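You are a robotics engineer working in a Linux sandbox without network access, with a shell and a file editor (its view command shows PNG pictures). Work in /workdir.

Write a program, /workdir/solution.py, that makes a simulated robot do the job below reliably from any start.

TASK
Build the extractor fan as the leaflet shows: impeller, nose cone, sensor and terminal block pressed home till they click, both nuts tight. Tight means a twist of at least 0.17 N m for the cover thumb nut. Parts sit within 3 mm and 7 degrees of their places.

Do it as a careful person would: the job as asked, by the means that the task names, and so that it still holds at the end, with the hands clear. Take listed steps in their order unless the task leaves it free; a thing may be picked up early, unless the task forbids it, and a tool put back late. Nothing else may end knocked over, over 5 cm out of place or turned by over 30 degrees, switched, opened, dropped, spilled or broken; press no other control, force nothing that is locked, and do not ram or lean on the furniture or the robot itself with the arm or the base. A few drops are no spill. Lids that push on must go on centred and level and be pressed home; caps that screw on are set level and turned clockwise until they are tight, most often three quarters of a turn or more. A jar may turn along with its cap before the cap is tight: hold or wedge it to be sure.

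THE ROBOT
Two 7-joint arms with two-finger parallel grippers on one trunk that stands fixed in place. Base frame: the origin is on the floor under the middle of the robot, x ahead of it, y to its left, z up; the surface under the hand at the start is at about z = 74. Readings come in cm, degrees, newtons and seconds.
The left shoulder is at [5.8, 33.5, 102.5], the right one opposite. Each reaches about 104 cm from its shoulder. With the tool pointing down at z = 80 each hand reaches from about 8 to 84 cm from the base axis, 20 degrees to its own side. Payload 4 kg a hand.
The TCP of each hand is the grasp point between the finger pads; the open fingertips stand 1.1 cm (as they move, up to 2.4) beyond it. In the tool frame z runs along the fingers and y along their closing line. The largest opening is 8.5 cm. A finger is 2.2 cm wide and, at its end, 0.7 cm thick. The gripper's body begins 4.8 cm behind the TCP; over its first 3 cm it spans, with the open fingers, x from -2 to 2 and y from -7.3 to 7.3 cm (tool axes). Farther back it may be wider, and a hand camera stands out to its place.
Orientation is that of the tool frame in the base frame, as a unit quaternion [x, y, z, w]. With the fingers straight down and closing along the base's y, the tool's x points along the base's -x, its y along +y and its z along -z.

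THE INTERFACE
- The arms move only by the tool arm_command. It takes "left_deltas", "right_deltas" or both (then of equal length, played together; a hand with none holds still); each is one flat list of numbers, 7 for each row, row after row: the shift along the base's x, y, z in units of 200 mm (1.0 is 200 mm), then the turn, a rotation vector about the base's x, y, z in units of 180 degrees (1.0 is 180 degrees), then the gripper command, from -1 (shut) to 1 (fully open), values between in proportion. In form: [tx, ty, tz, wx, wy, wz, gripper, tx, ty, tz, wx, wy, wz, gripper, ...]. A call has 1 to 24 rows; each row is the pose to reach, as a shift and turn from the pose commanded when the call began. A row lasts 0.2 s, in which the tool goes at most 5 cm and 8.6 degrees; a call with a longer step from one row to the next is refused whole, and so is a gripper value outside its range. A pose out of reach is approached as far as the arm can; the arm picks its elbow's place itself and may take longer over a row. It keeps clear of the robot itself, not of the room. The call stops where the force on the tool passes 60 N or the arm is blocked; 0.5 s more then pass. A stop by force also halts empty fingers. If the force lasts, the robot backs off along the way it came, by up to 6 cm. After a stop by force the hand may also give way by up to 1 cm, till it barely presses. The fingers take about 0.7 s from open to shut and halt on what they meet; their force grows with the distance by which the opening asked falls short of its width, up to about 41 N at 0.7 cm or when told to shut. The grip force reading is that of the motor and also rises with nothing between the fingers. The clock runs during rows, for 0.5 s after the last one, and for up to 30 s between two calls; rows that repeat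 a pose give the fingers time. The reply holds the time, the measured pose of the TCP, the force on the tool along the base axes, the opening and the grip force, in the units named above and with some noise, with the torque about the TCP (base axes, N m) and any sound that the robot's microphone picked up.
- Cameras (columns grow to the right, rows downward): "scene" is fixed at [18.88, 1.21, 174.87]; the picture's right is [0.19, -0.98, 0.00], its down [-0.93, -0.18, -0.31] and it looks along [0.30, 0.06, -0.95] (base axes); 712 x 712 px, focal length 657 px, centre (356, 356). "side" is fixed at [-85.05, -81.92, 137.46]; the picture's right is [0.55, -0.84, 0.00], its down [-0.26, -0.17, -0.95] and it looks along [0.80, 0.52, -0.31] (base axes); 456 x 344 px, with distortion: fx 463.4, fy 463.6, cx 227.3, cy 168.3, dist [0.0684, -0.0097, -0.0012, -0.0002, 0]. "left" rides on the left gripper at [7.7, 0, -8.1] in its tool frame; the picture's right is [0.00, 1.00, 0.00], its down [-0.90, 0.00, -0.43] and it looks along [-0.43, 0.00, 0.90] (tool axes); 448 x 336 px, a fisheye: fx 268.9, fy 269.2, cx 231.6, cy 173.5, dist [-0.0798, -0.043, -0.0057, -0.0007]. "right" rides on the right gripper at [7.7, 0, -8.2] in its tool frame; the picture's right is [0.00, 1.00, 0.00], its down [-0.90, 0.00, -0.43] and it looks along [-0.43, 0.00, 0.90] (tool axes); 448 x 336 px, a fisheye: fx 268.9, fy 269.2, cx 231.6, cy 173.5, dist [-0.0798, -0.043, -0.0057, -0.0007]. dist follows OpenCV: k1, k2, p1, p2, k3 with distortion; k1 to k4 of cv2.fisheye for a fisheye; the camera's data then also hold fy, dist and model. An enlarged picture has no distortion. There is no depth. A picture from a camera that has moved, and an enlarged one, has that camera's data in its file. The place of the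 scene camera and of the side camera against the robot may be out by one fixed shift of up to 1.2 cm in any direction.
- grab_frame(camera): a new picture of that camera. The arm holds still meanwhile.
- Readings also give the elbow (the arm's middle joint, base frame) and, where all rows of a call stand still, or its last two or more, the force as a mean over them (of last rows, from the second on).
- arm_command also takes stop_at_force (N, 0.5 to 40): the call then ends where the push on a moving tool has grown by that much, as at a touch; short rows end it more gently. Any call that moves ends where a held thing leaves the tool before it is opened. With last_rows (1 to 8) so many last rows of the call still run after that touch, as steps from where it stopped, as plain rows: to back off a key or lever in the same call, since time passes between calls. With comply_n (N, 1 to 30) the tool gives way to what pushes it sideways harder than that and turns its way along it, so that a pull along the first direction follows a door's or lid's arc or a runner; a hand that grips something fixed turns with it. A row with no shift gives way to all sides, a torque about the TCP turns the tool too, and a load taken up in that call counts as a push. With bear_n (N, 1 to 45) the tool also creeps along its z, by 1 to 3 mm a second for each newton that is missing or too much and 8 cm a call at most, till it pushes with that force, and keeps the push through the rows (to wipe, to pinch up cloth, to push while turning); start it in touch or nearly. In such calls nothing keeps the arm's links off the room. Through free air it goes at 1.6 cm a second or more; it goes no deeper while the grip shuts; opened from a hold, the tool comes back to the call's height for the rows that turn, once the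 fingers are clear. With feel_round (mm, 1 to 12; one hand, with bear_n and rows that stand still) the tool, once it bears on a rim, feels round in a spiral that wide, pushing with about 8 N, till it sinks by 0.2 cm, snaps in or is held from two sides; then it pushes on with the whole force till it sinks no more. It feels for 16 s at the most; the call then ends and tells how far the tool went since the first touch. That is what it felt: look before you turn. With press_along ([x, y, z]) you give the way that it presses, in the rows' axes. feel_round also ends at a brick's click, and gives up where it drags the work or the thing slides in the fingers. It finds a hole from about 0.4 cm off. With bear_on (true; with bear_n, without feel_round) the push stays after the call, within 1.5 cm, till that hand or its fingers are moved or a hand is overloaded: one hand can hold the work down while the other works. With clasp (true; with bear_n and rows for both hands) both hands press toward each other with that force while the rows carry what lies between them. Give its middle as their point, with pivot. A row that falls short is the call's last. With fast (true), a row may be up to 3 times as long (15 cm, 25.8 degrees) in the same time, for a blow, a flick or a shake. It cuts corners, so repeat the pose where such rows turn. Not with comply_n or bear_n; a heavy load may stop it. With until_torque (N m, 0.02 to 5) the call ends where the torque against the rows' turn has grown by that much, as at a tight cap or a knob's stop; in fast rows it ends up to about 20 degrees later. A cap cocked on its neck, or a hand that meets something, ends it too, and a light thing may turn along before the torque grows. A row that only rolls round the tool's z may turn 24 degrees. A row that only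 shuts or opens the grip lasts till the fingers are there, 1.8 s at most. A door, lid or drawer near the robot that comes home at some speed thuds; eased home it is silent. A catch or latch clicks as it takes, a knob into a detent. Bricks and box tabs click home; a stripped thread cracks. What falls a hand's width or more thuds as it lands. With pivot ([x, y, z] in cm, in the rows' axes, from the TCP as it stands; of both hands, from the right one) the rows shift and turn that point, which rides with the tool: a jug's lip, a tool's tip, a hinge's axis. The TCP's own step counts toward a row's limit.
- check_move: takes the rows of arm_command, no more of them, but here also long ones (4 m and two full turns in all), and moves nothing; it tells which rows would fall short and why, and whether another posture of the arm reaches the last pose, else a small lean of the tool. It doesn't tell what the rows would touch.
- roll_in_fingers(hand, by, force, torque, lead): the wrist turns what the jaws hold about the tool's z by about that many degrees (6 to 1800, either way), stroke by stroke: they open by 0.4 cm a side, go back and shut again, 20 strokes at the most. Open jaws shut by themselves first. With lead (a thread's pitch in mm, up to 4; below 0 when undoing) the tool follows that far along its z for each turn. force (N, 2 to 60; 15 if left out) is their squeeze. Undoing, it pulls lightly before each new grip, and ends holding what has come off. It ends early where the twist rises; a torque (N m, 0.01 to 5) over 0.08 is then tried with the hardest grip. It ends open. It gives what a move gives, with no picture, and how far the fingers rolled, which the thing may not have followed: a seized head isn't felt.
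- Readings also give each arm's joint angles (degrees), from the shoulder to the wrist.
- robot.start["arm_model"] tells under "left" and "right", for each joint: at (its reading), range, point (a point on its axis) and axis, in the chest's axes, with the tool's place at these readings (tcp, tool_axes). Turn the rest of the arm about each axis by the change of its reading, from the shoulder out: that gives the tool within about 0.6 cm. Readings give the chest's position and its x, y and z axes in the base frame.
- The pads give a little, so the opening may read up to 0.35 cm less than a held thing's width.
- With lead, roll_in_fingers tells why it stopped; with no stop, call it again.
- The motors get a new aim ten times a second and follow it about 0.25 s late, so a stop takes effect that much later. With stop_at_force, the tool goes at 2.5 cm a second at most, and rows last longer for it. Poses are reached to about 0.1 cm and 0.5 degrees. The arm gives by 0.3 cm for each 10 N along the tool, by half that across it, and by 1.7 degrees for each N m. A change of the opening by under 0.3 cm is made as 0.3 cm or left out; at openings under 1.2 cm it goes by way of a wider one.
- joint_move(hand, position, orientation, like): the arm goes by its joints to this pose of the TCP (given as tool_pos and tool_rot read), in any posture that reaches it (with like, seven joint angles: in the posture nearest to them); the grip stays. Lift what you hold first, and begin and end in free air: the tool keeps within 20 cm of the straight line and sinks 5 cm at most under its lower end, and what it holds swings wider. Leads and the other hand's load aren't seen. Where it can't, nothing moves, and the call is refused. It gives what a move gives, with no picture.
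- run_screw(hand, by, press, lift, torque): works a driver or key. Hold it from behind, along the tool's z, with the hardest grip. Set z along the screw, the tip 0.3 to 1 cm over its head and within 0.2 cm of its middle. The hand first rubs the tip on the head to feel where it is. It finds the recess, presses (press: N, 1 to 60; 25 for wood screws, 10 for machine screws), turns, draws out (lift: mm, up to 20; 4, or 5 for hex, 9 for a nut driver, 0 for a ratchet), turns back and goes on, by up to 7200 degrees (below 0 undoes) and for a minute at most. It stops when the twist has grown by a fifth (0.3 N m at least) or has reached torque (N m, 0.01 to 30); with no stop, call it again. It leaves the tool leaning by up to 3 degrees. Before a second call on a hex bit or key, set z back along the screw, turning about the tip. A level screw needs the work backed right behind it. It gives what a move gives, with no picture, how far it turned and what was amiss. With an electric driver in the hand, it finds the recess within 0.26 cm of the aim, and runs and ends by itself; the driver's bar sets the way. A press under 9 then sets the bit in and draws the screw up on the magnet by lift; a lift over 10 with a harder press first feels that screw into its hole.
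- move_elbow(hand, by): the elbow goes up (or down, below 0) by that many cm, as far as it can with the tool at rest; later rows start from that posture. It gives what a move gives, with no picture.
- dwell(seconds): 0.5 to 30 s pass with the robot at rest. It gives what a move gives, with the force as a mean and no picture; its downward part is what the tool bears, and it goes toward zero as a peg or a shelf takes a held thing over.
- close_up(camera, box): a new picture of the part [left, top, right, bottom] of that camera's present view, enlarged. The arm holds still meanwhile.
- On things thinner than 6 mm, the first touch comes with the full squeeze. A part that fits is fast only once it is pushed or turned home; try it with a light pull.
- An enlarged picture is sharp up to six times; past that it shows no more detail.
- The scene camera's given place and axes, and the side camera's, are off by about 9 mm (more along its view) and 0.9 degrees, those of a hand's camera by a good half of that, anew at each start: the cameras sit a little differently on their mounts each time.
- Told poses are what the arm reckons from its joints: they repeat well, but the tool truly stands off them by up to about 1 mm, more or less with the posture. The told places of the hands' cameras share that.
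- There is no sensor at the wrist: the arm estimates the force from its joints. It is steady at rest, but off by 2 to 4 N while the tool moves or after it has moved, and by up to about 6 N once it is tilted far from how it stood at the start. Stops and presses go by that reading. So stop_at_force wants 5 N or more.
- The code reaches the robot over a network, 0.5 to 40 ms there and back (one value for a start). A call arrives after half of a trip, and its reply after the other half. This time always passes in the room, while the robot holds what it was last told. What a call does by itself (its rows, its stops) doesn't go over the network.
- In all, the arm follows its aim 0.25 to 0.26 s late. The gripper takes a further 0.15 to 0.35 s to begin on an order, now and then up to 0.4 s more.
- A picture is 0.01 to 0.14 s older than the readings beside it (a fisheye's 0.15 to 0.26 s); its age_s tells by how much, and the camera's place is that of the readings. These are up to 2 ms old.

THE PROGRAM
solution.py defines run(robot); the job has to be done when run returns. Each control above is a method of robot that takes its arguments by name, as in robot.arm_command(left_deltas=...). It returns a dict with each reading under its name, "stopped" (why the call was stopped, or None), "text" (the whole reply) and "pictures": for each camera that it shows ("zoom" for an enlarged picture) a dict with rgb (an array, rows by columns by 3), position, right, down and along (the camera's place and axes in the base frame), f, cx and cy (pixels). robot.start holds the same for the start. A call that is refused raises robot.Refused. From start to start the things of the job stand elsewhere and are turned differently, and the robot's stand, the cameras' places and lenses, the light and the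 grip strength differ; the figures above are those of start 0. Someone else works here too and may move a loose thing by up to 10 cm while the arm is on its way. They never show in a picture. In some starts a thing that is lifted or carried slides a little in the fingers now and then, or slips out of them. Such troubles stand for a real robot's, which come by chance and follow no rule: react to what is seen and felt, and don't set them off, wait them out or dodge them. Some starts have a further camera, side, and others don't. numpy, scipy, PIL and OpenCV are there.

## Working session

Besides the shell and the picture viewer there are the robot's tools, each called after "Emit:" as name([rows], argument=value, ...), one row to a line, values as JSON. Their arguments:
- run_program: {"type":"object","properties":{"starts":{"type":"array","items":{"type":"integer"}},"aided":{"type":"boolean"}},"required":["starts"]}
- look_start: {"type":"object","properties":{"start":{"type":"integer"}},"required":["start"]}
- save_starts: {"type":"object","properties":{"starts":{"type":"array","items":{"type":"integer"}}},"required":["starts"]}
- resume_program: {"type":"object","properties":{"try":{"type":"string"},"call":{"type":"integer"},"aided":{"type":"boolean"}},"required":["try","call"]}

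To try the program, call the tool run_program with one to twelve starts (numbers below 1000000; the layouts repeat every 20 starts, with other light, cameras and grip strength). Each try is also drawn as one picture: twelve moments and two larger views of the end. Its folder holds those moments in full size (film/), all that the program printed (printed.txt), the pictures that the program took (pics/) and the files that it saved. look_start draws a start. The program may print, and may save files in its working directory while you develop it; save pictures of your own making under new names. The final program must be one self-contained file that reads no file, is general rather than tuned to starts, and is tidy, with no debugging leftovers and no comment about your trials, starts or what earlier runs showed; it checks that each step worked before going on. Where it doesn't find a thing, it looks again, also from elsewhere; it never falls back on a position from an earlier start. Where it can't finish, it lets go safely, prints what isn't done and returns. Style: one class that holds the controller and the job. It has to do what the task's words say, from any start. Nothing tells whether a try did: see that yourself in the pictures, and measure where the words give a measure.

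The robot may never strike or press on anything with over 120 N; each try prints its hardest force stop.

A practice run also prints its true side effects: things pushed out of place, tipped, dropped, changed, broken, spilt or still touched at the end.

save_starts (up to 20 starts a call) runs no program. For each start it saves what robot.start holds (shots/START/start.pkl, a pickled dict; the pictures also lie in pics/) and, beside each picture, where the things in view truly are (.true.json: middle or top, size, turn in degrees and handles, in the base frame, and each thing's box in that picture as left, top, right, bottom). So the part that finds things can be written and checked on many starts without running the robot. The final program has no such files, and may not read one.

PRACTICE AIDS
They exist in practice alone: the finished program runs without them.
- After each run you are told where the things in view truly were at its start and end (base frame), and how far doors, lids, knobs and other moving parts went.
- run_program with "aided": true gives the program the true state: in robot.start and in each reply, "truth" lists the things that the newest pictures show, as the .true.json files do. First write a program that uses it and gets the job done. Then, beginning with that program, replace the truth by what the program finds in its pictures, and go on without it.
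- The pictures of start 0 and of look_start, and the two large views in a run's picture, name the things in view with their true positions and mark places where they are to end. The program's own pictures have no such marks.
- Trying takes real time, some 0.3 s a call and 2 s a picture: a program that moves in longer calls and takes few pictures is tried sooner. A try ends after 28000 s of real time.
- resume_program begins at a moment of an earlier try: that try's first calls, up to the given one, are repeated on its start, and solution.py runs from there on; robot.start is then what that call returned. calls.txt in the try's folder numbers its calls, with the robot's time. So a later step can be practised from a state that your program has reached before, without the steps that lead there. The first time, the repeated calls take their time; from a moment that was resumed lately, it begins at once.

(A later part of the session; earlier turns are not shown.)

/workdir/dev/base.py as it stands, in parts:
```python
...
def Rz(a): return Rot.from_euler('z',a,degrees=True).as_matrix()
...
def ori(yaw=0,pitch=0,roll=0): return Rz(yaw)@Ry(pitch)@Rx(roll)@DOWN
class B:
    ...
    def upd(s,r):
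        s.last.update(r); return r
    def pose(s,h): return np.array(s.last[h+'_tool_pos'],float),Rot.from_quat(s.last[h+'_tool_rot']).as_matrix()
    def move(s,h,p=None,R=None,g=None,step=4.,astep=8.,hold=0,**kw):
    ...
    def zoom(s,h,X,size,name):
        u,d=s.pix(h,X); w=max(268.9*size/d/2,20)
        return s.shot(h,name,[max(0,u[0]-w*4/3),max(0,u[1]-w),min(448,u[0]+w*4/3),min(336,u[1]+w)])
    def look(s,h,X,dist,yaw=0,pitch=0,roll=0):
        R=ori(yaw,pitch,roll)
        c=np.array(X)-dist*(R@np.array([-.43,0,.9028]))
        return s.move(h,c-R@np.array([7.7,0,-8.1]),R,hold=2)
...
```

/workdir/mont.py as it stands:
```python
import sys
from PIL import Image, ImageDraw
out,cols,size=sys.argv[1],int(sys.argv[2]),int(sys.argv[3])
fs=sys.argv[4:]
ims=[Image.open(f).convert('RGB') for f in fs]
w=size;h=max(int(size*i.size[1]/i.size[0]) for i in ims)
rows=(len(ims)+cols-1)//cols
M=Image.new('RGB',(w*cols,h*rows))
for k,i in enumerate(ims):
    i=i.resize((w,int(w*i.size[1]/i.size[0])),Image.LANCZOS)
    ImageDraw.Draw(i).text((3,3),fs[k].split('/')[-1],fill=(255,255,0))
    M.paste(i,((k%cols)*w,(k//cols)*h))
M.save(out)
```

```bash
cd /workdir/runs/004_start1; cat calls.txt; grep -n "joint\|allow" printed.txt | cut -c1-200; python3 ../../mont.py ../../v.png 3 600 a0.png f3.png f0.png f1.png f2.png f4.png;  python3 ../../mont.py ../../v2.png 2 800 a1.png p1.png p2.png p3.png; file a1.png f0.png f4.png
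```

```text
1 2.1 s arm_command
2 5.0 s arm_command
3 5.0 s grab_frame
4 5.1 s close_up
5 5.2 s close_up
6 5.3 s close_up
7 8.2 s arm_command
8 8.2 s close_up
9 8.3 s grab_frame
10 10.7 s arm_command
11 10.7 s close_up
12 13.8 s arm_command
13 15.8 s arm_command
14 15.9 s close_up
15 18.1 s arm_command
16 18.1 s close_up
17 19.7 s arm_command
18 19.7 s close_up
19 23.1 s arm_command
20 23.1 s close_up
21 25.2 s arm_command
22 25.2 s close_up
23 26.2 s arm_command
24 26.2 s close_up
25 27.1 s arm_command
26 27.1 s close_up
9:left_joint angles: [9.6, 28.3, 46.7, 81.8, -20.6, 78.7, -142.5]
17:right_joint angles: [16.4, 6.1, 4.0, 99.3, -0.6, 74.6, 167.7]
19:right joints allow a turn about the tool's z of: [350.0, -10.0]
22:dict_keys(['stopped', 'text', 'time', 'left_tool_pos', 'left_tool_rot', 'left_ft_force', 'left_ft_torque', 'left_opening', 'left_gripper_force', 'left_joint angles', 'left_elbow', 'right_tool_pos',
31:left_joint angles: [71.9, 40.6, 73.2, 95.6, -40.2, 74.7, -171.2]
40:right_joint angles: [16.5, 6.2, 3.9, 99.2, -0.4, 74.6, 167.5]
42:left joints allow a turn about the tool's z of: [360.0, -20.0]
45:dict_keys(['stopped', 'text', 'time', 'left_tool_pos', 'left_tool_rot', 'left_ft_force', 'left_mean force', 'left_ft_torque', 'left_opening', 'left_gripper_force', 'left_joint angles', 'left_elbow'
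54:left_joint angles: [71.8, 40.6, 73.1, 95.6, -40.2, 74.7, -171.2]
63:right_joint angles: [16.5, 6.2, 3.9, 99.2, -0.4, 74.6, 167.5]
65:left joints allow a turn about the tool's z of: [360.0, -20.0]bash: file: command not found
```

View /workdir/v.png

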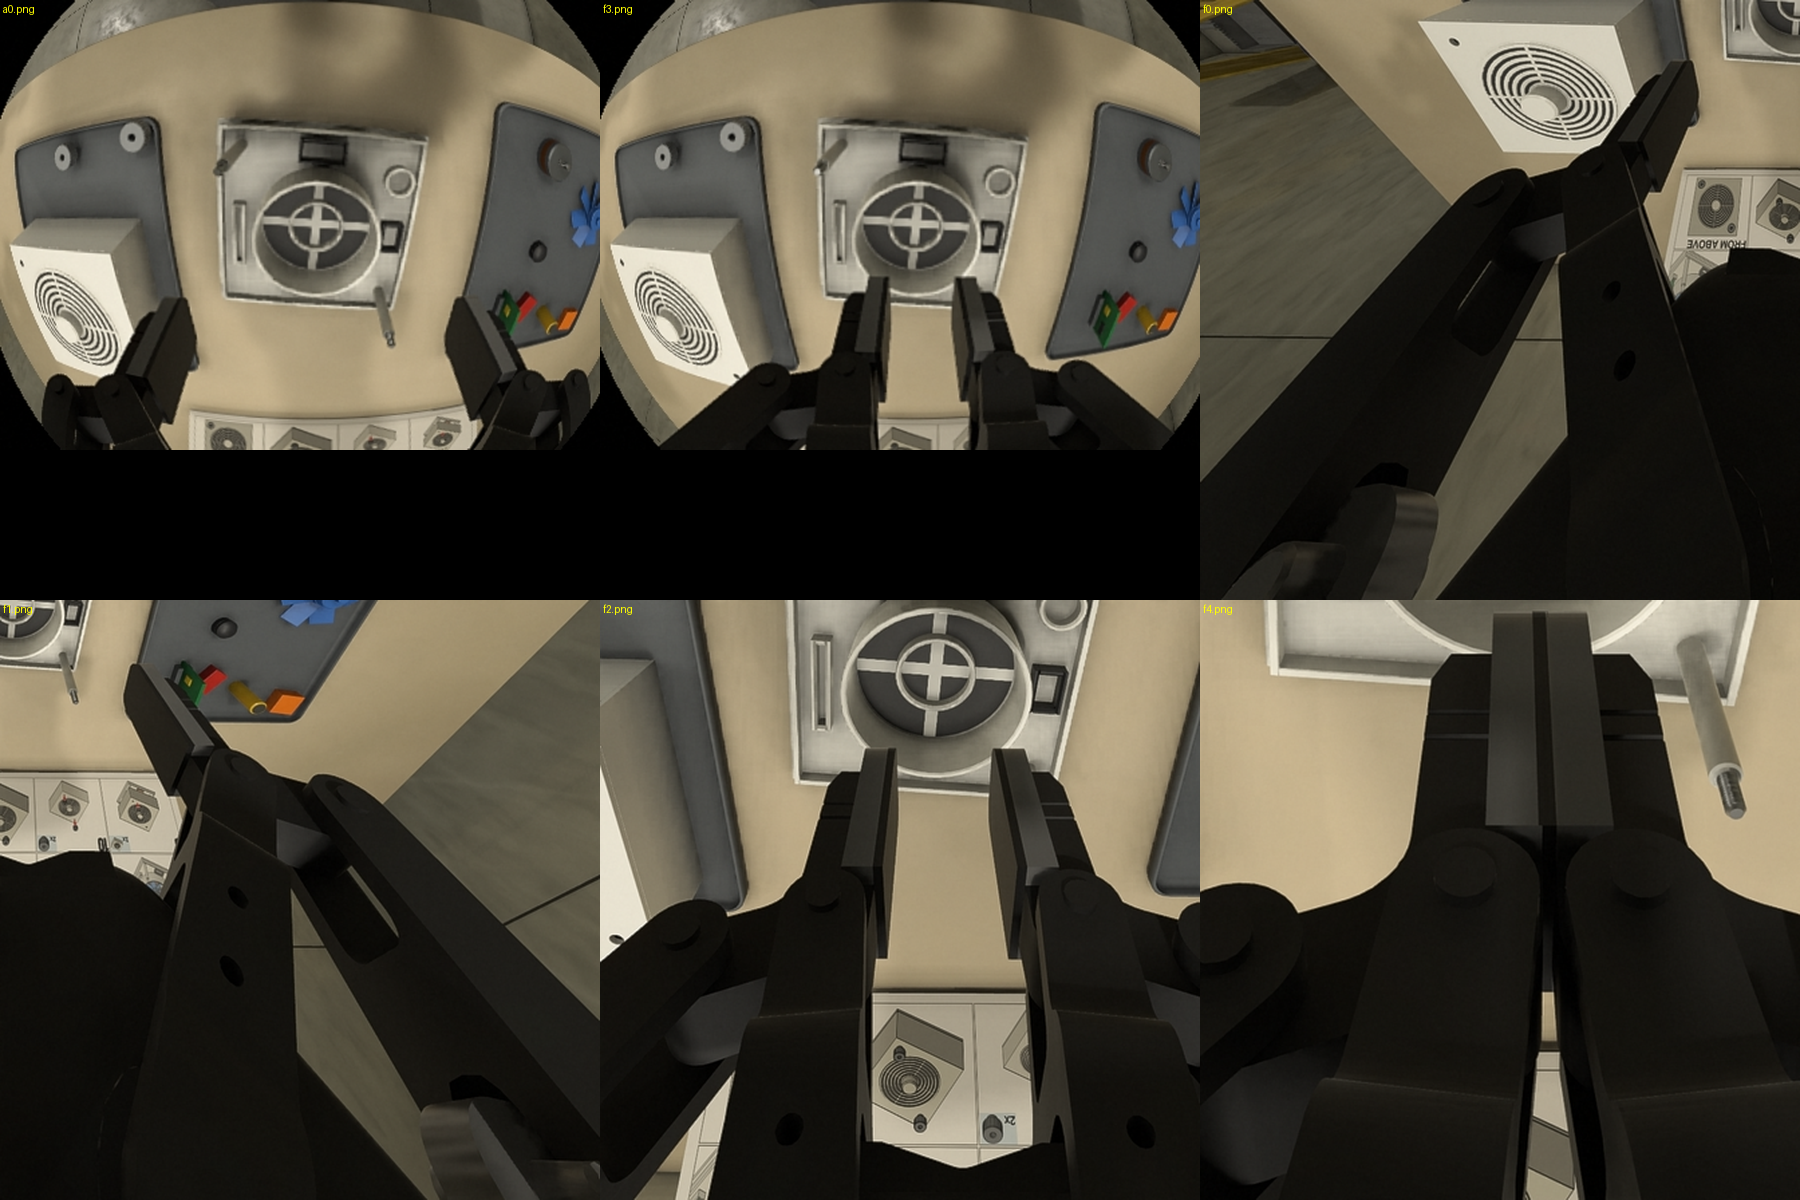

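View /workdir/v2.png

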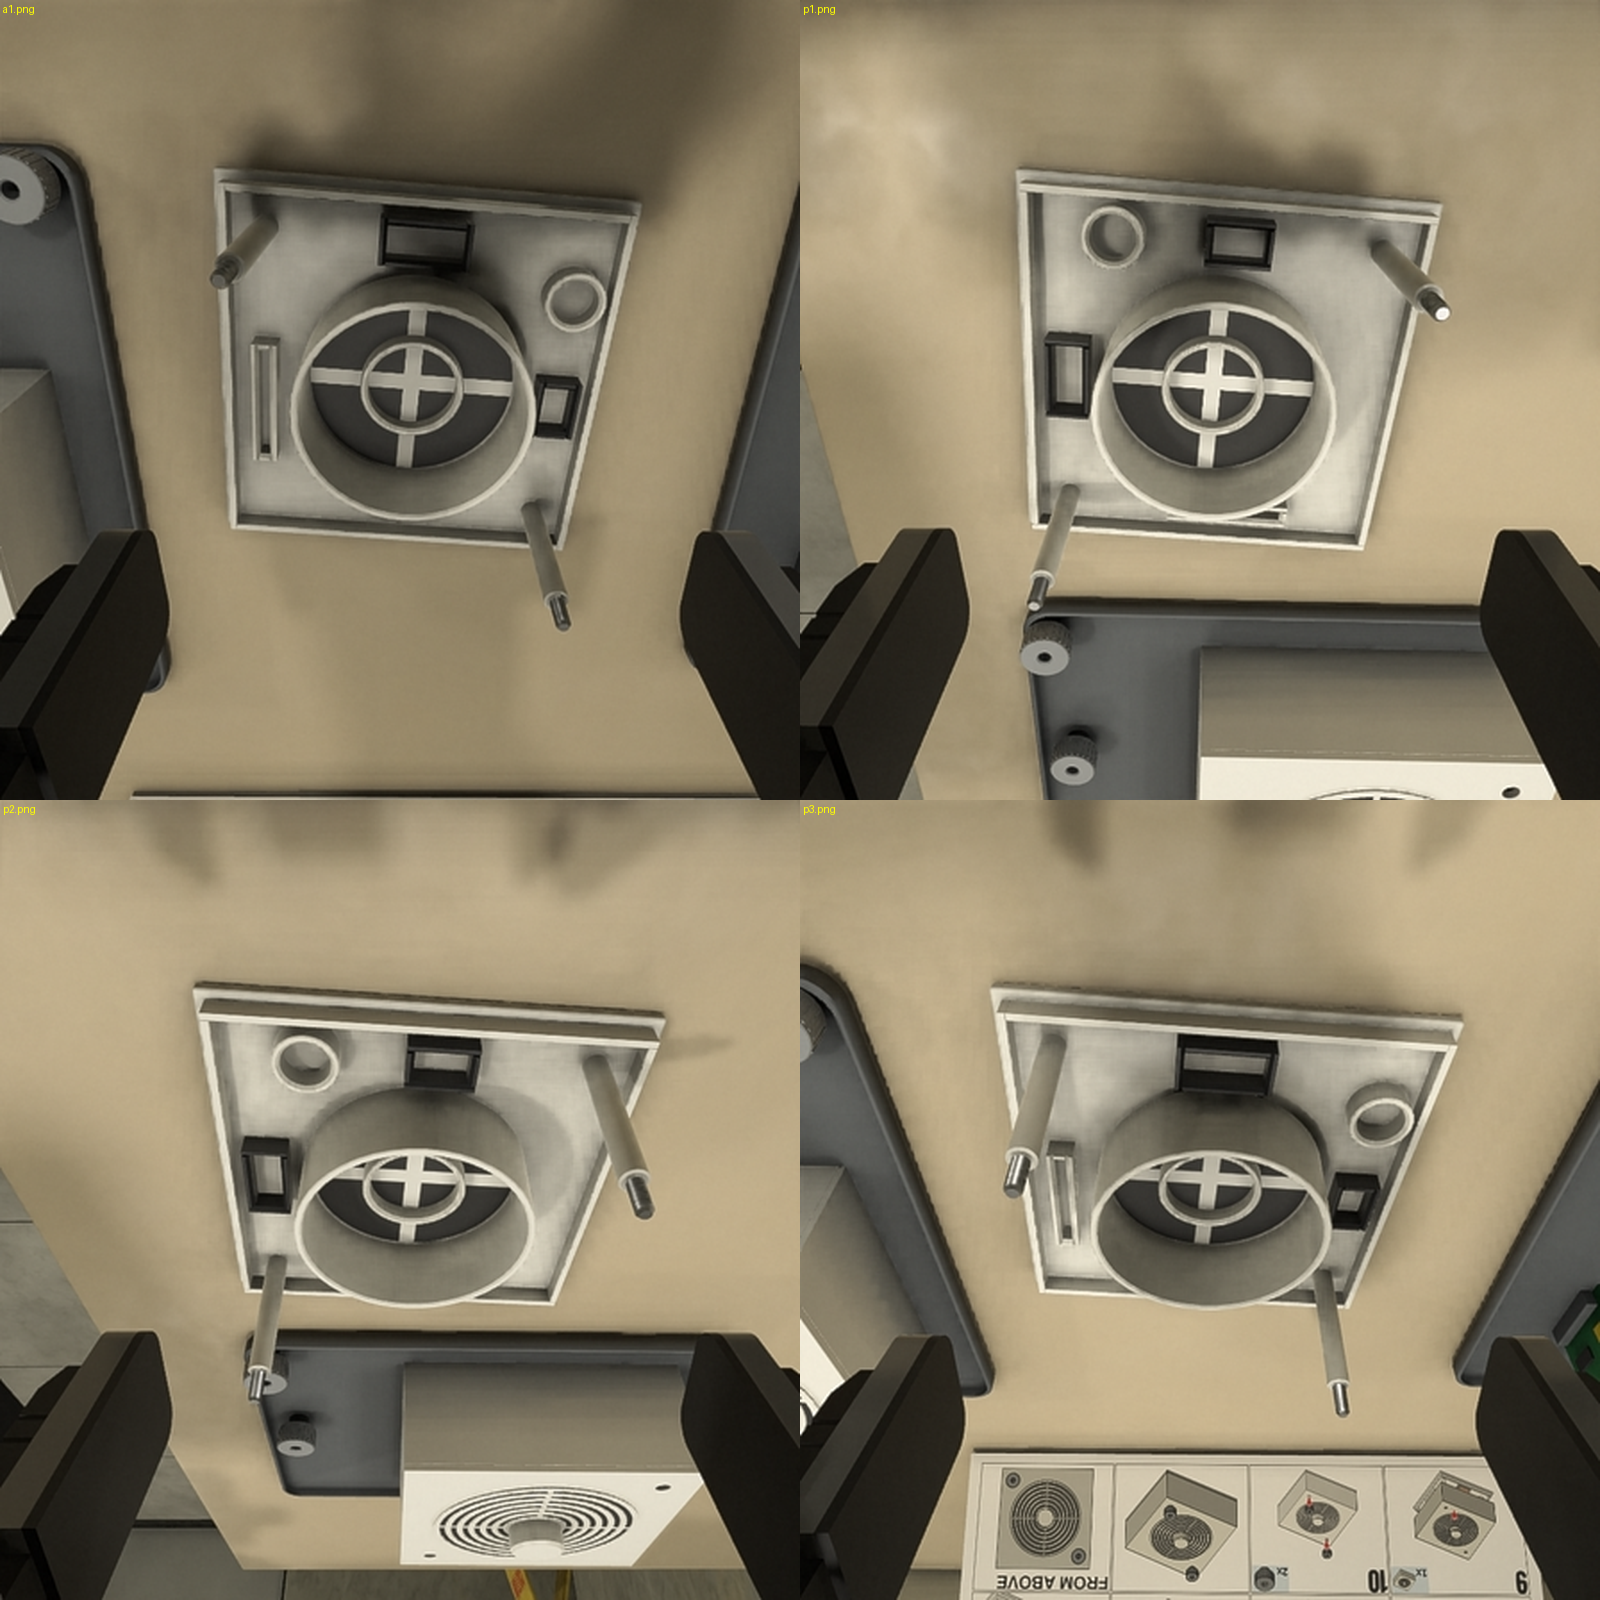

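```bash
cd /workdir/dev; cat >> base.py <<'E'
    def jm(s,h,p,R,like=None):
        kw={} if like is None else {'like':like}
        return s.upd(s.r.joint_move(hand=h,position=[float(x) for x in p],orientation=[float(x) for x in Rot.from_matrix(R).as_quat()],**kw))
    def settle(s): return s.upd(s.r.dwell(seconds=0.5))
E
cat > e2.py <<'E'
def run(robot):
    b=B(robot)
    P=np.array([50.8,11,75.5])
    def J(tag,h='left'): print(tag,b.last['time'],b.last[h+'_joint angles'],b.last[h+'_tool_pos'],b.last[h+'_tool_rot'],b.last[h+'_ft_force'],b.last[h+'_elbow'])
    r=b.jm('right',[45,-30,105],ori(200),[15,30,15,85,-10,70,0]); J('r','right'); print(r['text'])
    r=b.jm('left',[50,30,105],ori(160),[-15,30,-15,85,10,70,0]); J('l')
    Rp=Rz(-95)
    feats={'seat':(0,0,1,7),'duct':(0,0,2.5,12),'sen':(-6.2,0,1,5),'ter':(0,-6.2,1,6),'cap':(-5.8,-5,1,5),'slot':(6.2,1,1,8),'p1':(-6.5,6.5,7.3,4),'p2':(6.5,-6.5,7.3,4),'all':(0,0,1.5,20)}
    for i,(yaw,pitch,dist) in enumerate([(180,0,27),(90,0,27),(30,0,27),(270,0,27),(180,-25,27),(90,-25,27),(270,-25,27),(135,20,27),(180,0,40)]):
        b.look('left',P,dist,yaw,pitch); b.settle(); J(f'{yaw} {pitch}')
        for n,(x,y,z,sz) in feats.items():
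            b.zoom('left',np.array([50.8,11,74])+Rp@np.array([x,y,z]),sz,f'v{i}_{n}')
    b.move('left',[50,25,100],ori(180))
    for n,X,sz in [('motor',[43.3,33.7,76.3],7),('board',[61,31.6,76.5],8),('capac',[62.5,39.3,76.3],7),('imp',[49.1,43.3,75.7],11),('cone',[53.6,34.5,75.1],5),('sensor',[60.9,35,75],6),('term',[64.5,45.8,75],6)]:
        for i,(yaw,pitch,dist) in enumerate([(180,0,20),(90,-30,23),(270,-30,23),(180,-30,23),(20,-30,23)]):
            b.look('left',X,dist,yaw,pitch); b.settle(); J(f'{n} {yaw} {pitch}')
            b.zoom('left',X,sz,f'{n}{i}')
            if i==4: b.move('left',[50,35,97],ori(120))
E
cat base.py e2.py > ../solution.py; cd ..; python3 - <<'E'
import json,glob
for s in range(20):
    T={}
    for f in glob.glob(f'shots/{s}/pics/*.true.json'):
        for t in json.load(open(f))['things']: T[t['name']]=t
    print(s,[(T[n]['centre'][:2],T[n]['yaw']) if n in T else None for n in('fan leaflet','fan parts tray','fan back plate','fan cover tray')])
E
```

```text
0 [([78.0, 11.9], -104.0), ([44.4, 28.5], -88.0), ([41.8, 0.3], -76.0), ([44.3, -26.1], -101.0)]
1 [None, ([53.6, 37.6], -90.0), ([50.8, 11.0], -95.0), ([55.0, -13.7], -91.0)]
2 [([75.7, -19.3], -91.0), ([49.5, 18.2], -90.0), ([46.6, -5.2], -86.0), ([48.0, -38.8], -92.0)]
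3 [None, ([55.3, 24.5], -93.0), ([53.2, -2.8], -89.0), ([55.5, -33.8], -85.0)]
4 [([73.9, 18.0], -104.0), ([42.6, 34.5], -87.0), ([41.6, 8.7], -90.0), ([44.3, -22.5], -107.0)]
5 [([77.1, 1.3], -97.0), ([44.1, 24.9], -87.0), ([42.7, 1.2], -94.0), ([42.3, -26.7], -64.0)]
6 [([75.8, 4.7], -93.0), ([43.3, 24.7], -93.0), ([42.1, -4.1], -81.0), ([43.9, -30.2], -100.0)]
7 [([79.1, -2.3], -102.0), ([45.3, 31.4], -79.0), ([40.3, 5.6], -83.0), ([44.1, -22.4], -89.0)]
8 [([79.5, -1.8], -94.0), ([42.1, 27.9], -85.0), ([41.2, 2.3], -98.0), ([45.1, -22.1], -88.0)]
9 [([75.6, -19.5], -100.0), ([44.6, 17.7], -88.0), ([41.5, -7.5], -89.0), ([43.1, -35.2], -112.0)]
10 [([76.4, 18.7], -103.0), ([43.5, 31.8], -86.0), ([43.6, 5.2], -90.0), ([42.7, -17.5], -94.0)]
11 [None, ([53.5, 31.0], -79.0), ([49.9, -0.1], -100.0), ([52.2, -27.8], -102.0)]
12 [None, ([48.7, 24.5], -88.0), ([47.1, -2.1], -70.0), ([51.2, -28.0], -88.0)]
13 [None, ([54.3, 39.8], -79.0), ([53.1, 12.9], -88.0), ([55.2, -13.0], -102.0)]
14 [None, ([57.6, 23.4], -81.0), ([58.6, -1.2], -88.0), ([59.1, -28.0], -83.0)]
15 [([79.1, 3.6], -98.0), ([42.1, 32.4], -80.0), ([42.7, 3.5], -101.0), ([45.8, -24.7], -82.0)]
16 [None, ([54.6, 31.6], -106.0), ([52.7, 3.5], -96.0), ([53.3, -23.1], -77.0)]
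17 [([82.1, 15.2], -87.0), ([49.7, 35.3], -98.0), ([46.7, 9.7], -91.0), ([48.2, -19.6], -71.0)]
18 [None, ([56.2, 33.6], -86.0), ([50.9, 7.0], -83.0), ([52.2, -18.8], -97.0)]
19 [([78.3, -8.4], -97.0), ([43.5, 28.5], -90.0), ([43.0, 3.7], -83.0), ([46.3, -20.7], -85.0)]
```

Emit:
run_program(starts=[1], aided=true)

```text
start 1: the program crashed; ended at 62 s after 106 calls; force stops 0; side effects: none; picture: runs/005_start1/film.png
truly, at the start (base frame, cm): fan back plate middle [50.8, 11.0, 78.1], turned -95.0 degrees; fan motor middle [43.3, 33.7, 76.3], turned -25.0 degrees; timer board middle [61.0, 31.6, 76.5], turned -90.0 degrees; capacitor middle [62.5, 39.3, 76.3], turned 84.0 degrees; fan cover middle [58.5, -13.8, 78.6], turned -91.0 degrees; impeller middle [49.1, 43.3, 75.7], turned 74.0 degrees; nose cone middle [53.6, 34.5, 75.1], turned 93.0 degrees; humidity sensor middle [60.9, 35.0, 75.0], turned -171.0 degrees; terminal block middle [64.5, 45.8, 75.0], turned 81.0 degrees; cover thumb nut middle [42.9, -12.6, 75.5], turned -32.0 degrees; cover thumb nut middle [42.1, -3.7, 75.5], turned 138.0 degrees; fan parts tray middle [53.6, 37.6, 74.7], turned -90.0 degrees; fan cover tray middle [55.0, -13.7, 74.6], turned -91.0 degrees
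truly, at the end (base frame, cm): fan back plate middle [50.8, 11.0, 78.1], turned -95.0 degrees; fan motor middle [43.3, 33.7, 76.3], turned -25.0 degrees; timer board middle [61.0, 31.6, 76.5], turned -90.0 degrees; capacitor middle [62.5, 39.3, 76.3], turned 84.0 degrees; fan cover middle [58.5, -13.8, 78.6], turned -91.0 degrees; impeller middle [49.1, 43.3, 75.7], turned 74.0 degrees; nose cone middle [53.6, 34.5, 75.1], turned 93.0 degrees; humidity sensor middle [60.9, 35.0, 75.0], turned -171.0 degrees; terminal block middle [64.5, 45.8, 75.0], turned 81.0 degrees; cover thumb nut middle [42.9, -12.6, 75.5], turned -32.0 degrees; cover thumb nut middle [42.1, -3.7, 75.5], turned 138.0 degrees; fan parts tray middle [53.6, 37.6, 74.7], turned -90.0 degrees; fan cover tray middle [55.0, -13.7, 74.6], turned -91.0 degrees; fan leaflet middle [89.5, 14.2, 87.3], turned -90.0 degrees
[1.0, -0.002, -0.001, 0.002] [1.3, -1.1, 0.1] [30.89, 26.89, 135.8]
90 0 23.6 [8.1, 40.1, -38.6, 82.3, 26.2, 66.4, 39.3] [50.77, 7.11, 91.77] [0.708, -0.706, 0.003, -0.002] [1.4, 0.8, -0.5] [32.59, 29.89, 134.9]
30 0 28.4 [-2.1, 41.7, -55.4, 90.0, 36.3, 67.8, 89.1] [47.44, 9.05, 91.75] [-0.261, 0.965, 0.0, 0.0] [1.2, -0.6, 0.0] [33.61, 34.79, 134.19]
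270 0 34.6 [-10.0, 83.6, -117.5, 89.4, 83.4, 117.4, 175.4] [50.43, 14.32, 91.81] [0.629, 0.778, 0.002, 0.002] [-0.4, -0.8, 0.9] [46.89, 41.69, 107.69]
180 -25 37.5 [-10.0, 83.6, -117.5, 89.6, 83.3, 117.3, 175.1] [50.32, 14.26, 91.8] [0.629, 0.778, 0.002, 0.002] [0.3, -0.9, 0.9] [46.92, 41.7, 107.81]
90 -25 45.0 [26.6, 65.0, -56.9, 53.5, 59.1, 105.1, 21.1] [50.76, 0.59, 88.56] [-0.69, 0.691, 0.154, 0.154] [0.7, -0.2, 1.0] [40.28, 16.79, 120.72]
270 -25 53.0 [-26.8, 102.1, -133.3, 108.8, 91.5, 109.9, 175.4] [50.87, 19.31, 88.55] [0.571, 0.793, -0.125, 0.175] [0.9, 0.5, -0.3] [42.09, 53.0, 94.11]
135 20 55.9 [-26.8, 102.1, -133.3, 108.8, 91.5, 109.9, 175.4] [50.87, 19.31, 88.55] [0.571, 0.793, -0.125, 0.174] [1.0, 0.5, -0.3] [42.09, 53.0, 94.11]
180 0 58.8 [-26.8, 102.1, -133.3, 108.8, 91.5, 109.9, 175.4] [50.87, 19.31, 88.55] [0.571, 0.793, -0.125, 0.174] [0.9, 0.5, -0.2] [42.09, 53.0, 94.11]
motor 180 0 62.4 [-26.8, 102.1, -133.3, 108.8, 91.5, 109.9, 175.4] [50.87, 19.31, 88.55] [0.571, 0.793, -0.125, 0.174] [0.9, 0.3, -0.2] [42.09, 53.0, 94.11]
Traceback (most recent call last):
  File "solution.py", line 76, in run
    b.zoom('left',X,sz,f'{n}{i}')
    ~~~~~~^^^^^^^^^^^^^^^^^^^^^^^
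  File "solution.py", line 49, in zoom
    return s.shot(h,name,[max(0,u[0]-w*4/3),max(0,u[1]-w),min(448,u[0]+w*4/3),min(336,u[1]+w)])
           ~~~~~~^^^^^^^^^^^^^^^^^^^^^^^^^^^^^^^^^^^^^^^^^^^^^^^^^^^^^^^^^^^^^^^^^^^^^^^^^^^^^^
  File "solution.py", line 34, in shot
    r=s.r.grab_frame(camera=cam) if box is None else s.r.close_up(camera=cam,box=[int(round(b)) for b in box])
                                                     ~~~~~~~~~~~~^^^^^^^^^^^^^^^^^^^^^^^^^^^^^^^^^^^^^^^^^^^^^
Refused: -20 is not a number from 0 to 336
```

```bash
cd /workdir/dev; cat >> base.py <<'E'
    def fk(s,h,q):
        m=s.r.start['arm_model'][h]; R=np.eye(3); t=np.zeros(3); A=[];Pn=[]
        for a,p,d in zip(np.array(m['axis']),np.array(m['point']),np.array(q)-m['at']):
            A.append(R@a); Pn.append(R@p+t)
            Q=cv2.Rodrigues(a*np.radians(d))[0]; t=R@(p-Q@p)+t; R=R@Q
        p=R@m['tcp']+t; A=np.array(A); Pn=np.array(Pn)
        J=np.vstack([np.cross(A,p-Pn).T,A.T])
        return p+s.r.start['chest position'],R@np.array(m['tool_axes']).T,J
    def ik(s,h,q,p,R,n=3):
        q=np.array(q,float)
        for _ in range(n):
            p0,R0,J=s.fk(h,q); e=np.r_[p-p0,Rot.from_matrix(R@R0.T).as_rotvec()]
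            q+=np.degrees(np.linalg.lstsq(J,e,rcond=1e-4)[0])
        return q
    def go(s,h,p=None,R=None,g=None,step=4.,astep=8.,hold=0,**kw):
        p0,R0=s.pose(h)
        p=p0 if p is None else np.array(p,float); R=R0 if R is None else R
        if g is not None: s.g[h]=g
        ax=np.cross(R0[:,2],R[:,2]); ang=np.arctan2(np.linalg.norm(ax),R0[:,2]@R[:,2]); lean=ax/max(np.linalg.norm(ax),1e-9)*ang
        M=(Rot.from_rotvec(lean).as_matrix()@R0).T@R; roll=np.degrees(np.arctan2(M[1,0],M[0,0]))
        best=None
        for ro in ([roll,roll-360*np.sign(roll)] if abs(roll)>10 else [roll]):
            n=max(1,int(np.ceil(max(np.linalg.norm(p-p0)/step,np.hypot(ro,np.degrees(ang))/astep))))
            path=[(p0+(p-p0)*t,Rot.from_rotvec(lean*t).as_matrix()@R0@Rz(ro*t)) for t in np.arange(1,n+1)/n]
            q=s.last[h+'_joint angles']
            for a,b in path: q=s.ik(h,q,a,b,2)
            if best is None or abs(q[6])<best[0]: best=(abs(q[6]),path,q)
        path=best[1]+[best[1][-1]]*hold
        while path:
            part,path=path[:20],path[20:]; rows=[]
            for a,b in part: rows+=list((a-p0)/20)+list(Rot.from_matrix(b@R0.T).as_rotvec()/np.pi)+[s.g[h]]
            r=s.upd(s.r.arm_command(**{h+'_deltas':[float(x) for x in rows]},**kw)); p0,R0=part[-1]
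            if r['stopped']: print('STOP',r['stopped']); break
        s.pred=np.round(best[2],1)
        return r
    move=go
E
sed -i "s/J(f'{yaw} {pitch}')/J(f'{yaw} {pitch} {b.pred}')/" e2.py; cat base.py e2.py > ../solution.py; cd ..; head -40 runs/005_start1/printed.txt | cut -c1-220; head -8 runs/005_start1/calls.txt
```

```text
r 6.7 [3.5, 11.9, -0.8, 92.2, 0.1, 76.0, 15.8] [44.98, -29.98, 105.02] [0.985, 0.174, -0.001, -0.001] [-0.2, -1.1, -1.2] [14.7, -33.0, 143.62]
time: 6.7
left_tool_pos: [50.97, 48.67, 102.01]
left_tool_rot: [-0.001, 1.0, 0.0, 0.0]
left_ft_force: [0.0, 0.0, 0.0]
left_ft_torque: [-0.01, 0.0, -0.02]
left_opening: 8.51
left_gripper_force: 0.0
left_joint angles: [9.6, 28.3, 46.7, 81.8, -20.6, 78.7, -142.4]
left_elbow: [26.19, 30.4, 139.3]
right_tool_pos: [44.98, -29.98, 105.02]
right_tool_rot: [0.985, 0.174, -0.001, -0.001]
right_ft_force: [-0.2, -1.1, -1.2]
right_ft_torque: [0.29, 0.19, -0.04]
right_opening: 8.51
right_gripper_force: 0.1
right_joint angles: [3.5, 11.9, -0.8, 92.2, 0.1, 76.0, 15.8]
right_elbow: [14.7, -33.0, 143.62]
chest position: [-0.0, 0.0, 102.49]
chest axes: [[1.0, 0.0, 0.0], [0.0, 1.0, 0.0], [0.0, 0.0, 1.0]]
l 14.9 [-11.3, 20.1, -21.7, 82.8, 7.4, 78.6, 9.4] [49.97, 30.02, 105.01] [0.985, -0.174, 0.0, 0.0] [0.6, 0.8, -0.4] [19.8, 36.4, 142.09]
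180 0 18.1 [15.1, 37.8, -15.9, 78.5, 10.4, 65.1, -32.0] [54.71, 10.95, 91.79] [1.0, -0.002, -0.001, 0.002] [1.3, -1.1, 0.1] [30.89, 26.89, 135.8]
90 0 23.6 [8.1, 40.1, -38.6, 82.3, 26.2, 66.4, 39.3] [50.77, 7.11, 91.77] [0.708, -0.706, 0.003, -0.002] [1.4, 0.8, -0.5] [32.59, 29.89, 134.9]
30 0 28.4 [-2.1, 41.7, -55.4, 90.0, 36.3, 67.8, 89.1] [47.44, 9.05, 91.75] [-0.261, 0.965, 0.0, 0.0] [1.2, -0.6, 0.0] [33.61, 34.79, 134.19]
270 0 34.6 [-10.0, 83.6, -117.5, 89.4, 83.4, 117.4, 175.4] [50.43, 14.32, 91.81] [0.629, 0.778, 0.002, 0.002] [-0.4, -0.8, 0.9] [46.89, 41.69, 107.69]
180 -25 37.5 [-10.0, 83.6, -117.5, 89.6, 83.3, 117.3, 175.1] [50.32, 14.26, 91.8] [0.629, 0.778, 0.002, 0.002] [0.3, -0.9, 0.9] [46.92, 41.7, 107.81]
90 -25 45.0 [26.6, 65.0, -56.9, 53.5, 59.1, 105.1, 21.1] [50.76, 0.59, 88.56] [-0.69, 0.691, 0.154, 0.154] [0.7, -0.2, 1.0] [40.28, 16.79, 120.72]
270 -25 53.0 [-26.8, 102.1, -133.3, 108.8, 91.5, 109.9, 175.4] [50.87, 19.31, 88.55] [0.571, 0.793, -0.125, 0.175] [0.9, 0.5, -0.3] [42.09, 53.0, 94.11]
135 20 55.9 [-26.8, 102.1, -133.3, 108.8, 91.5, 109.9, 175.4] [50.87, 19.31, 88.55] [0.571, 0.793, -0.125, 0.174] [1.0, 0.5, -0.3] [42.09, 53.0, 94.11]
180 0 58.8 [-26.8, 102.1, -133.3, 108.8, 91.5, 109.9, 175.4] [50.87, 19.31, 88.55] [0.571, 0.793, -0.125, 0.174] [0.9, 0.5, -0.2] [42.09, 53.0, 94.11]
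motor 180 0 62.4 [-26.8, 102.1, -133.3, 108.8, 91.5, 109.9, 175.4] [50.87, 19.31, 88.55] [0.571, 0.793, -0.125, 0.174] [0.9, 0.3, -0.2] [42.09, 53.0, 94.11]
Traceback (most recent call last):
  File "solution.py", line 76, in run
    b.zoom('left',X,sz,f'{n}{i}')
    ~~~~~~^^^^^^^^^^^^^^^^^^^^^^^
  File "solution.py", line 49, in zoom
1 6.7 s joint_move
2 14.9 s joint_move
3 17.1 s arm_command
4 18.1 s dwell
5 18.1 s close_up
6 18.2 s close_up
7 18.3 s close_up
8 18.5 s close_up
```

Emit:
run_program(starts=[1])

```text
start 1: the program ran to its end; ended at 284 s after 230 calls; force stops 0; side effects: none; picture: runs/006_start1/film.png
truly, at the start (base frame, cm): fan back plate middle [50.8, 11.0, 78.1], turned -95.0 degrees; fan motor middle [43.3, 33.7, 76.3], turned -25.0 degrees; timer board middle [61.0, 31.6, 76.5], turned -90.0 degrees; capacitor middle [62.5, 39.3, 76.3], turned 84.0 degrees; fan cover middle [58.5, -13.8, 78.6], turned -91.0 degrees; impeller middle [49.1, 43.3, 75.7], turned 74.0 degrees; nose cone middle [53.6, 34.5, 75.1], turned 93.0 degrees; humidity sensor middle [60.9, 35.0, 75.0], turned -171.0 degrees; terminal block middle [64.5, 45.8, 75.0], turned 81.0 degrees; cover thumb nut middle [42.9, -12.6, 75.5], turned -32.0 degrees; cover thumb nut middle [42.1, -3.7, 75.5], turned 138.0 degrees; fan parts tray middle [53.6, 37.6, 74.7], turned -90.0 degrees; fan cover tray middle [55.0, -13.7, 74.6], turned -91.0 degrees
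truly, at the end (base frame, cm): fan back plate middle [50.8, 11.0, 78.1], turned -95.0 degrees; fan motor middle [43.3, 33.7, 76.3], turned -25.0 degrees; timer board middle [61.0, 31.6, 76.5], turned -90.0 degrees; capacitor middle [62.5, 39.3, 76.3], turned 84.0 degrees; fan cover middle [58.5, -13.8, 78.6], turned -91.0 degrees; impeller middle [49.1, 43.3, 75.7], turned 74.0 degrees; nose cone middle [53.6, 34.5, 75.1], turned 93.0 degrees; humidity sensor middle [60.9, 35.0, 75.0], turned -171.0 degrees; terminal block middle [64.5, 45.8, 75.0], turned 81.0 degrees; cover thumb nut middle [42.9, -12.6, 75.5], turned -32.0 degrees; cover thumb nut middle [42.1, -3.7, 75.5], turned 138.0 degrees; fan parts tray middle [53.6, 37.6, 74.7], turned -90.0 degrees; fan cover tray middle [55.0, -13.7, 74.6], turned -91.0 degrees
.6, 0.9, 1.5] [42.39, 43.99, 120.49]
imp 20 -30 189.5 [-58.7, 52.1, -85.9, 144.8, 101.0, 66.3, 66.2] [41.63, 40.55, 85.65] [-0.167, 0.952, 0.046, 0.252] [1.0, -0.4, -1.1] [22.1, 61.6, 128.8]
cone 180 0 196.5 [-33.0, 49.0, -54.8, 93.4, 44.5, 62.0, -34.7] [54.45, 34.54, 85.05] [1.0, -0.001, -0.002, -0.001] [0.2, -1.0, 0.1] [31.9, 50.8, 130.5]
cone 90 -30 200.9 [-4.3, 57.9, -56.1, 86.6, 64.4, 90.8, 24.0] [53.64, 26.27, 84.98] [0.684, -0.683, -0.182, -0.181] [0.4, 0.4, 0.8] [41.19, 36.5, 125.31]
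cone 270 -30 208.3 [-53.0, 55.2, -47.3, 84.2, 9.7, 62.3, -77.4] [53.53, 42.74, 84.96] [0.683, 0.683, -0.182, 0.185] [0.4, 0.2, 0.0] [25.99, 60.81, 126.91]
cone 180 -30 212.8 [-7.8, 76.1, -44.3, 23.1, 38.7, 116.7, -8.9] [61.86, 34.53, 84.93] [0.966, 0.0, -0.258, -0.004] [0.2, 0.0, 2.0] [46.3, 39.2, 113.0]
cone 20 -30 219.6 [-33.8, 47.4, -73.5, 137.2, 98.4, 64.4, 54.3] [45.89, 31.57, 85.0] [-0.165, 0.951, 0.045, 0.256] [0.9, 0.7, -1.6] [30.78, 50.79, 131.4]
sensor 180 0 226.6 [-26.0, 53.9, -48.8, 77.1, 41.3, 67.4, -26.5] [61.76, 35.04, 84.93] [1.0, -0.002, -0.001, -0.001] [-0.3, -0.7, 0.2] [36.01, 48.49, 127.71]
sensor 90 -30 231.1 [-0.6, 61.3, -49.6, 70.6, 64.6, 91.8, 36.4] [60.88, 26.77, 84.85] [-0.683, 0.683, 0.184, 0.181] [0.9, 0.8, 0.6] [42.72, 34.2, 123.08]
sensor 270 -30 238.4 [-43.4, 60.2, -42.1, 66.7, 7.5, 70.6, -77.3] [60.95, 43.2, 84.89] [0.681, 0.685, -0.182, 0.181] [0.8, -0.5, 0.1] [31.88, 58.4, 123.81]
sensor 180 -30 242.0 [-9.3, 79.9, -38.7, 6.9, 29.7, 116.9, -24.6] [66.61, 37.51, 84.89] [0.951, 0.23, -0.201, 0.038] [-0.1, 0.3, 0.8] [46.68, 40.39, 110.29]
sensor 20 -30 249.8 [-30.1, 43.8, -60.1, 125.1, 96.5, 52.2, 64.9] [53.18, 32.13, 84.92] [-0.17, 0.95, 0.045, 0.257] [0.4, 0.1, -0.3] [30.4, 48.19, 133.2]
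term 180 0 257.0 [-29.2, 56.4, -39.4, 64.0, 34.0, 70.4, -7.9] [65.41, 45.83, 84.96] [1.0, 0.0, 0.0, 0.001] [0.4, -0.6, -0.1] [36.09, 50.6, 126.1]
term 90 -30 261.5 [-8.0, 58.4, -40.3, 69.9, 62.1, 83.0, 48.7] [64.52, 37.56, 84.88] [0.683, -0.683, -0.181, -0.184] [1.1, -0.8, 0.9] [41.2, 38.7, 124.93]
term 270 -30 269.1 [-40.3, 69.0, -30.8, 37.9, 1.3, 89.7, -65.3] [64.47, 54.03, 84.83] [0.683, 0.682, -0.182, 0.186] [1.4, 0.4, 0.2] [35.49, 58.79, 117.9]
term 180 -30 271.8 [-23.9, 81.0, -26.6, 2.4, 10.6, 114.0, -41.2] [67.14, 51.21, 84.85] [0.85, 0.488, -0.167, 0.108] [-0.7, 0.4, 0.2] [43.71, 50.4, 109.29]
term 20 -30 280.4 [-38.4, 38.5, -44.0, 119.1, 93.9, 31.3, 83.2] [56.83, 43.0, 84.87] [-0.167, 0.952, 0.045, 0.254] [0.9, -0.3, -0.3] [25.77, 49.6, 135.71]
```

```bash
cd /workdir/runs/006_start1; head -12 printed.txt | cut -c1-200 >/dev/null; python3 ../../mont.py ../../v.png 5 380 motor[0-4].png imp[0-4].png cone[0-4].png board[0-4].png;  python3 ../../mont.py ../../v2.png 5 380 capac[0-4].png sensor[0-4].png term[0-4].png; python3 ../../mont.py ../../v3.png 5 380 v[04]_seat.png v[04]_sen.png v5_sen.png v[045]_ter.png v[04]_cap.png v[045]_slot.png v4_p1.png v4_p2.png
```

```text
(no output)
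```

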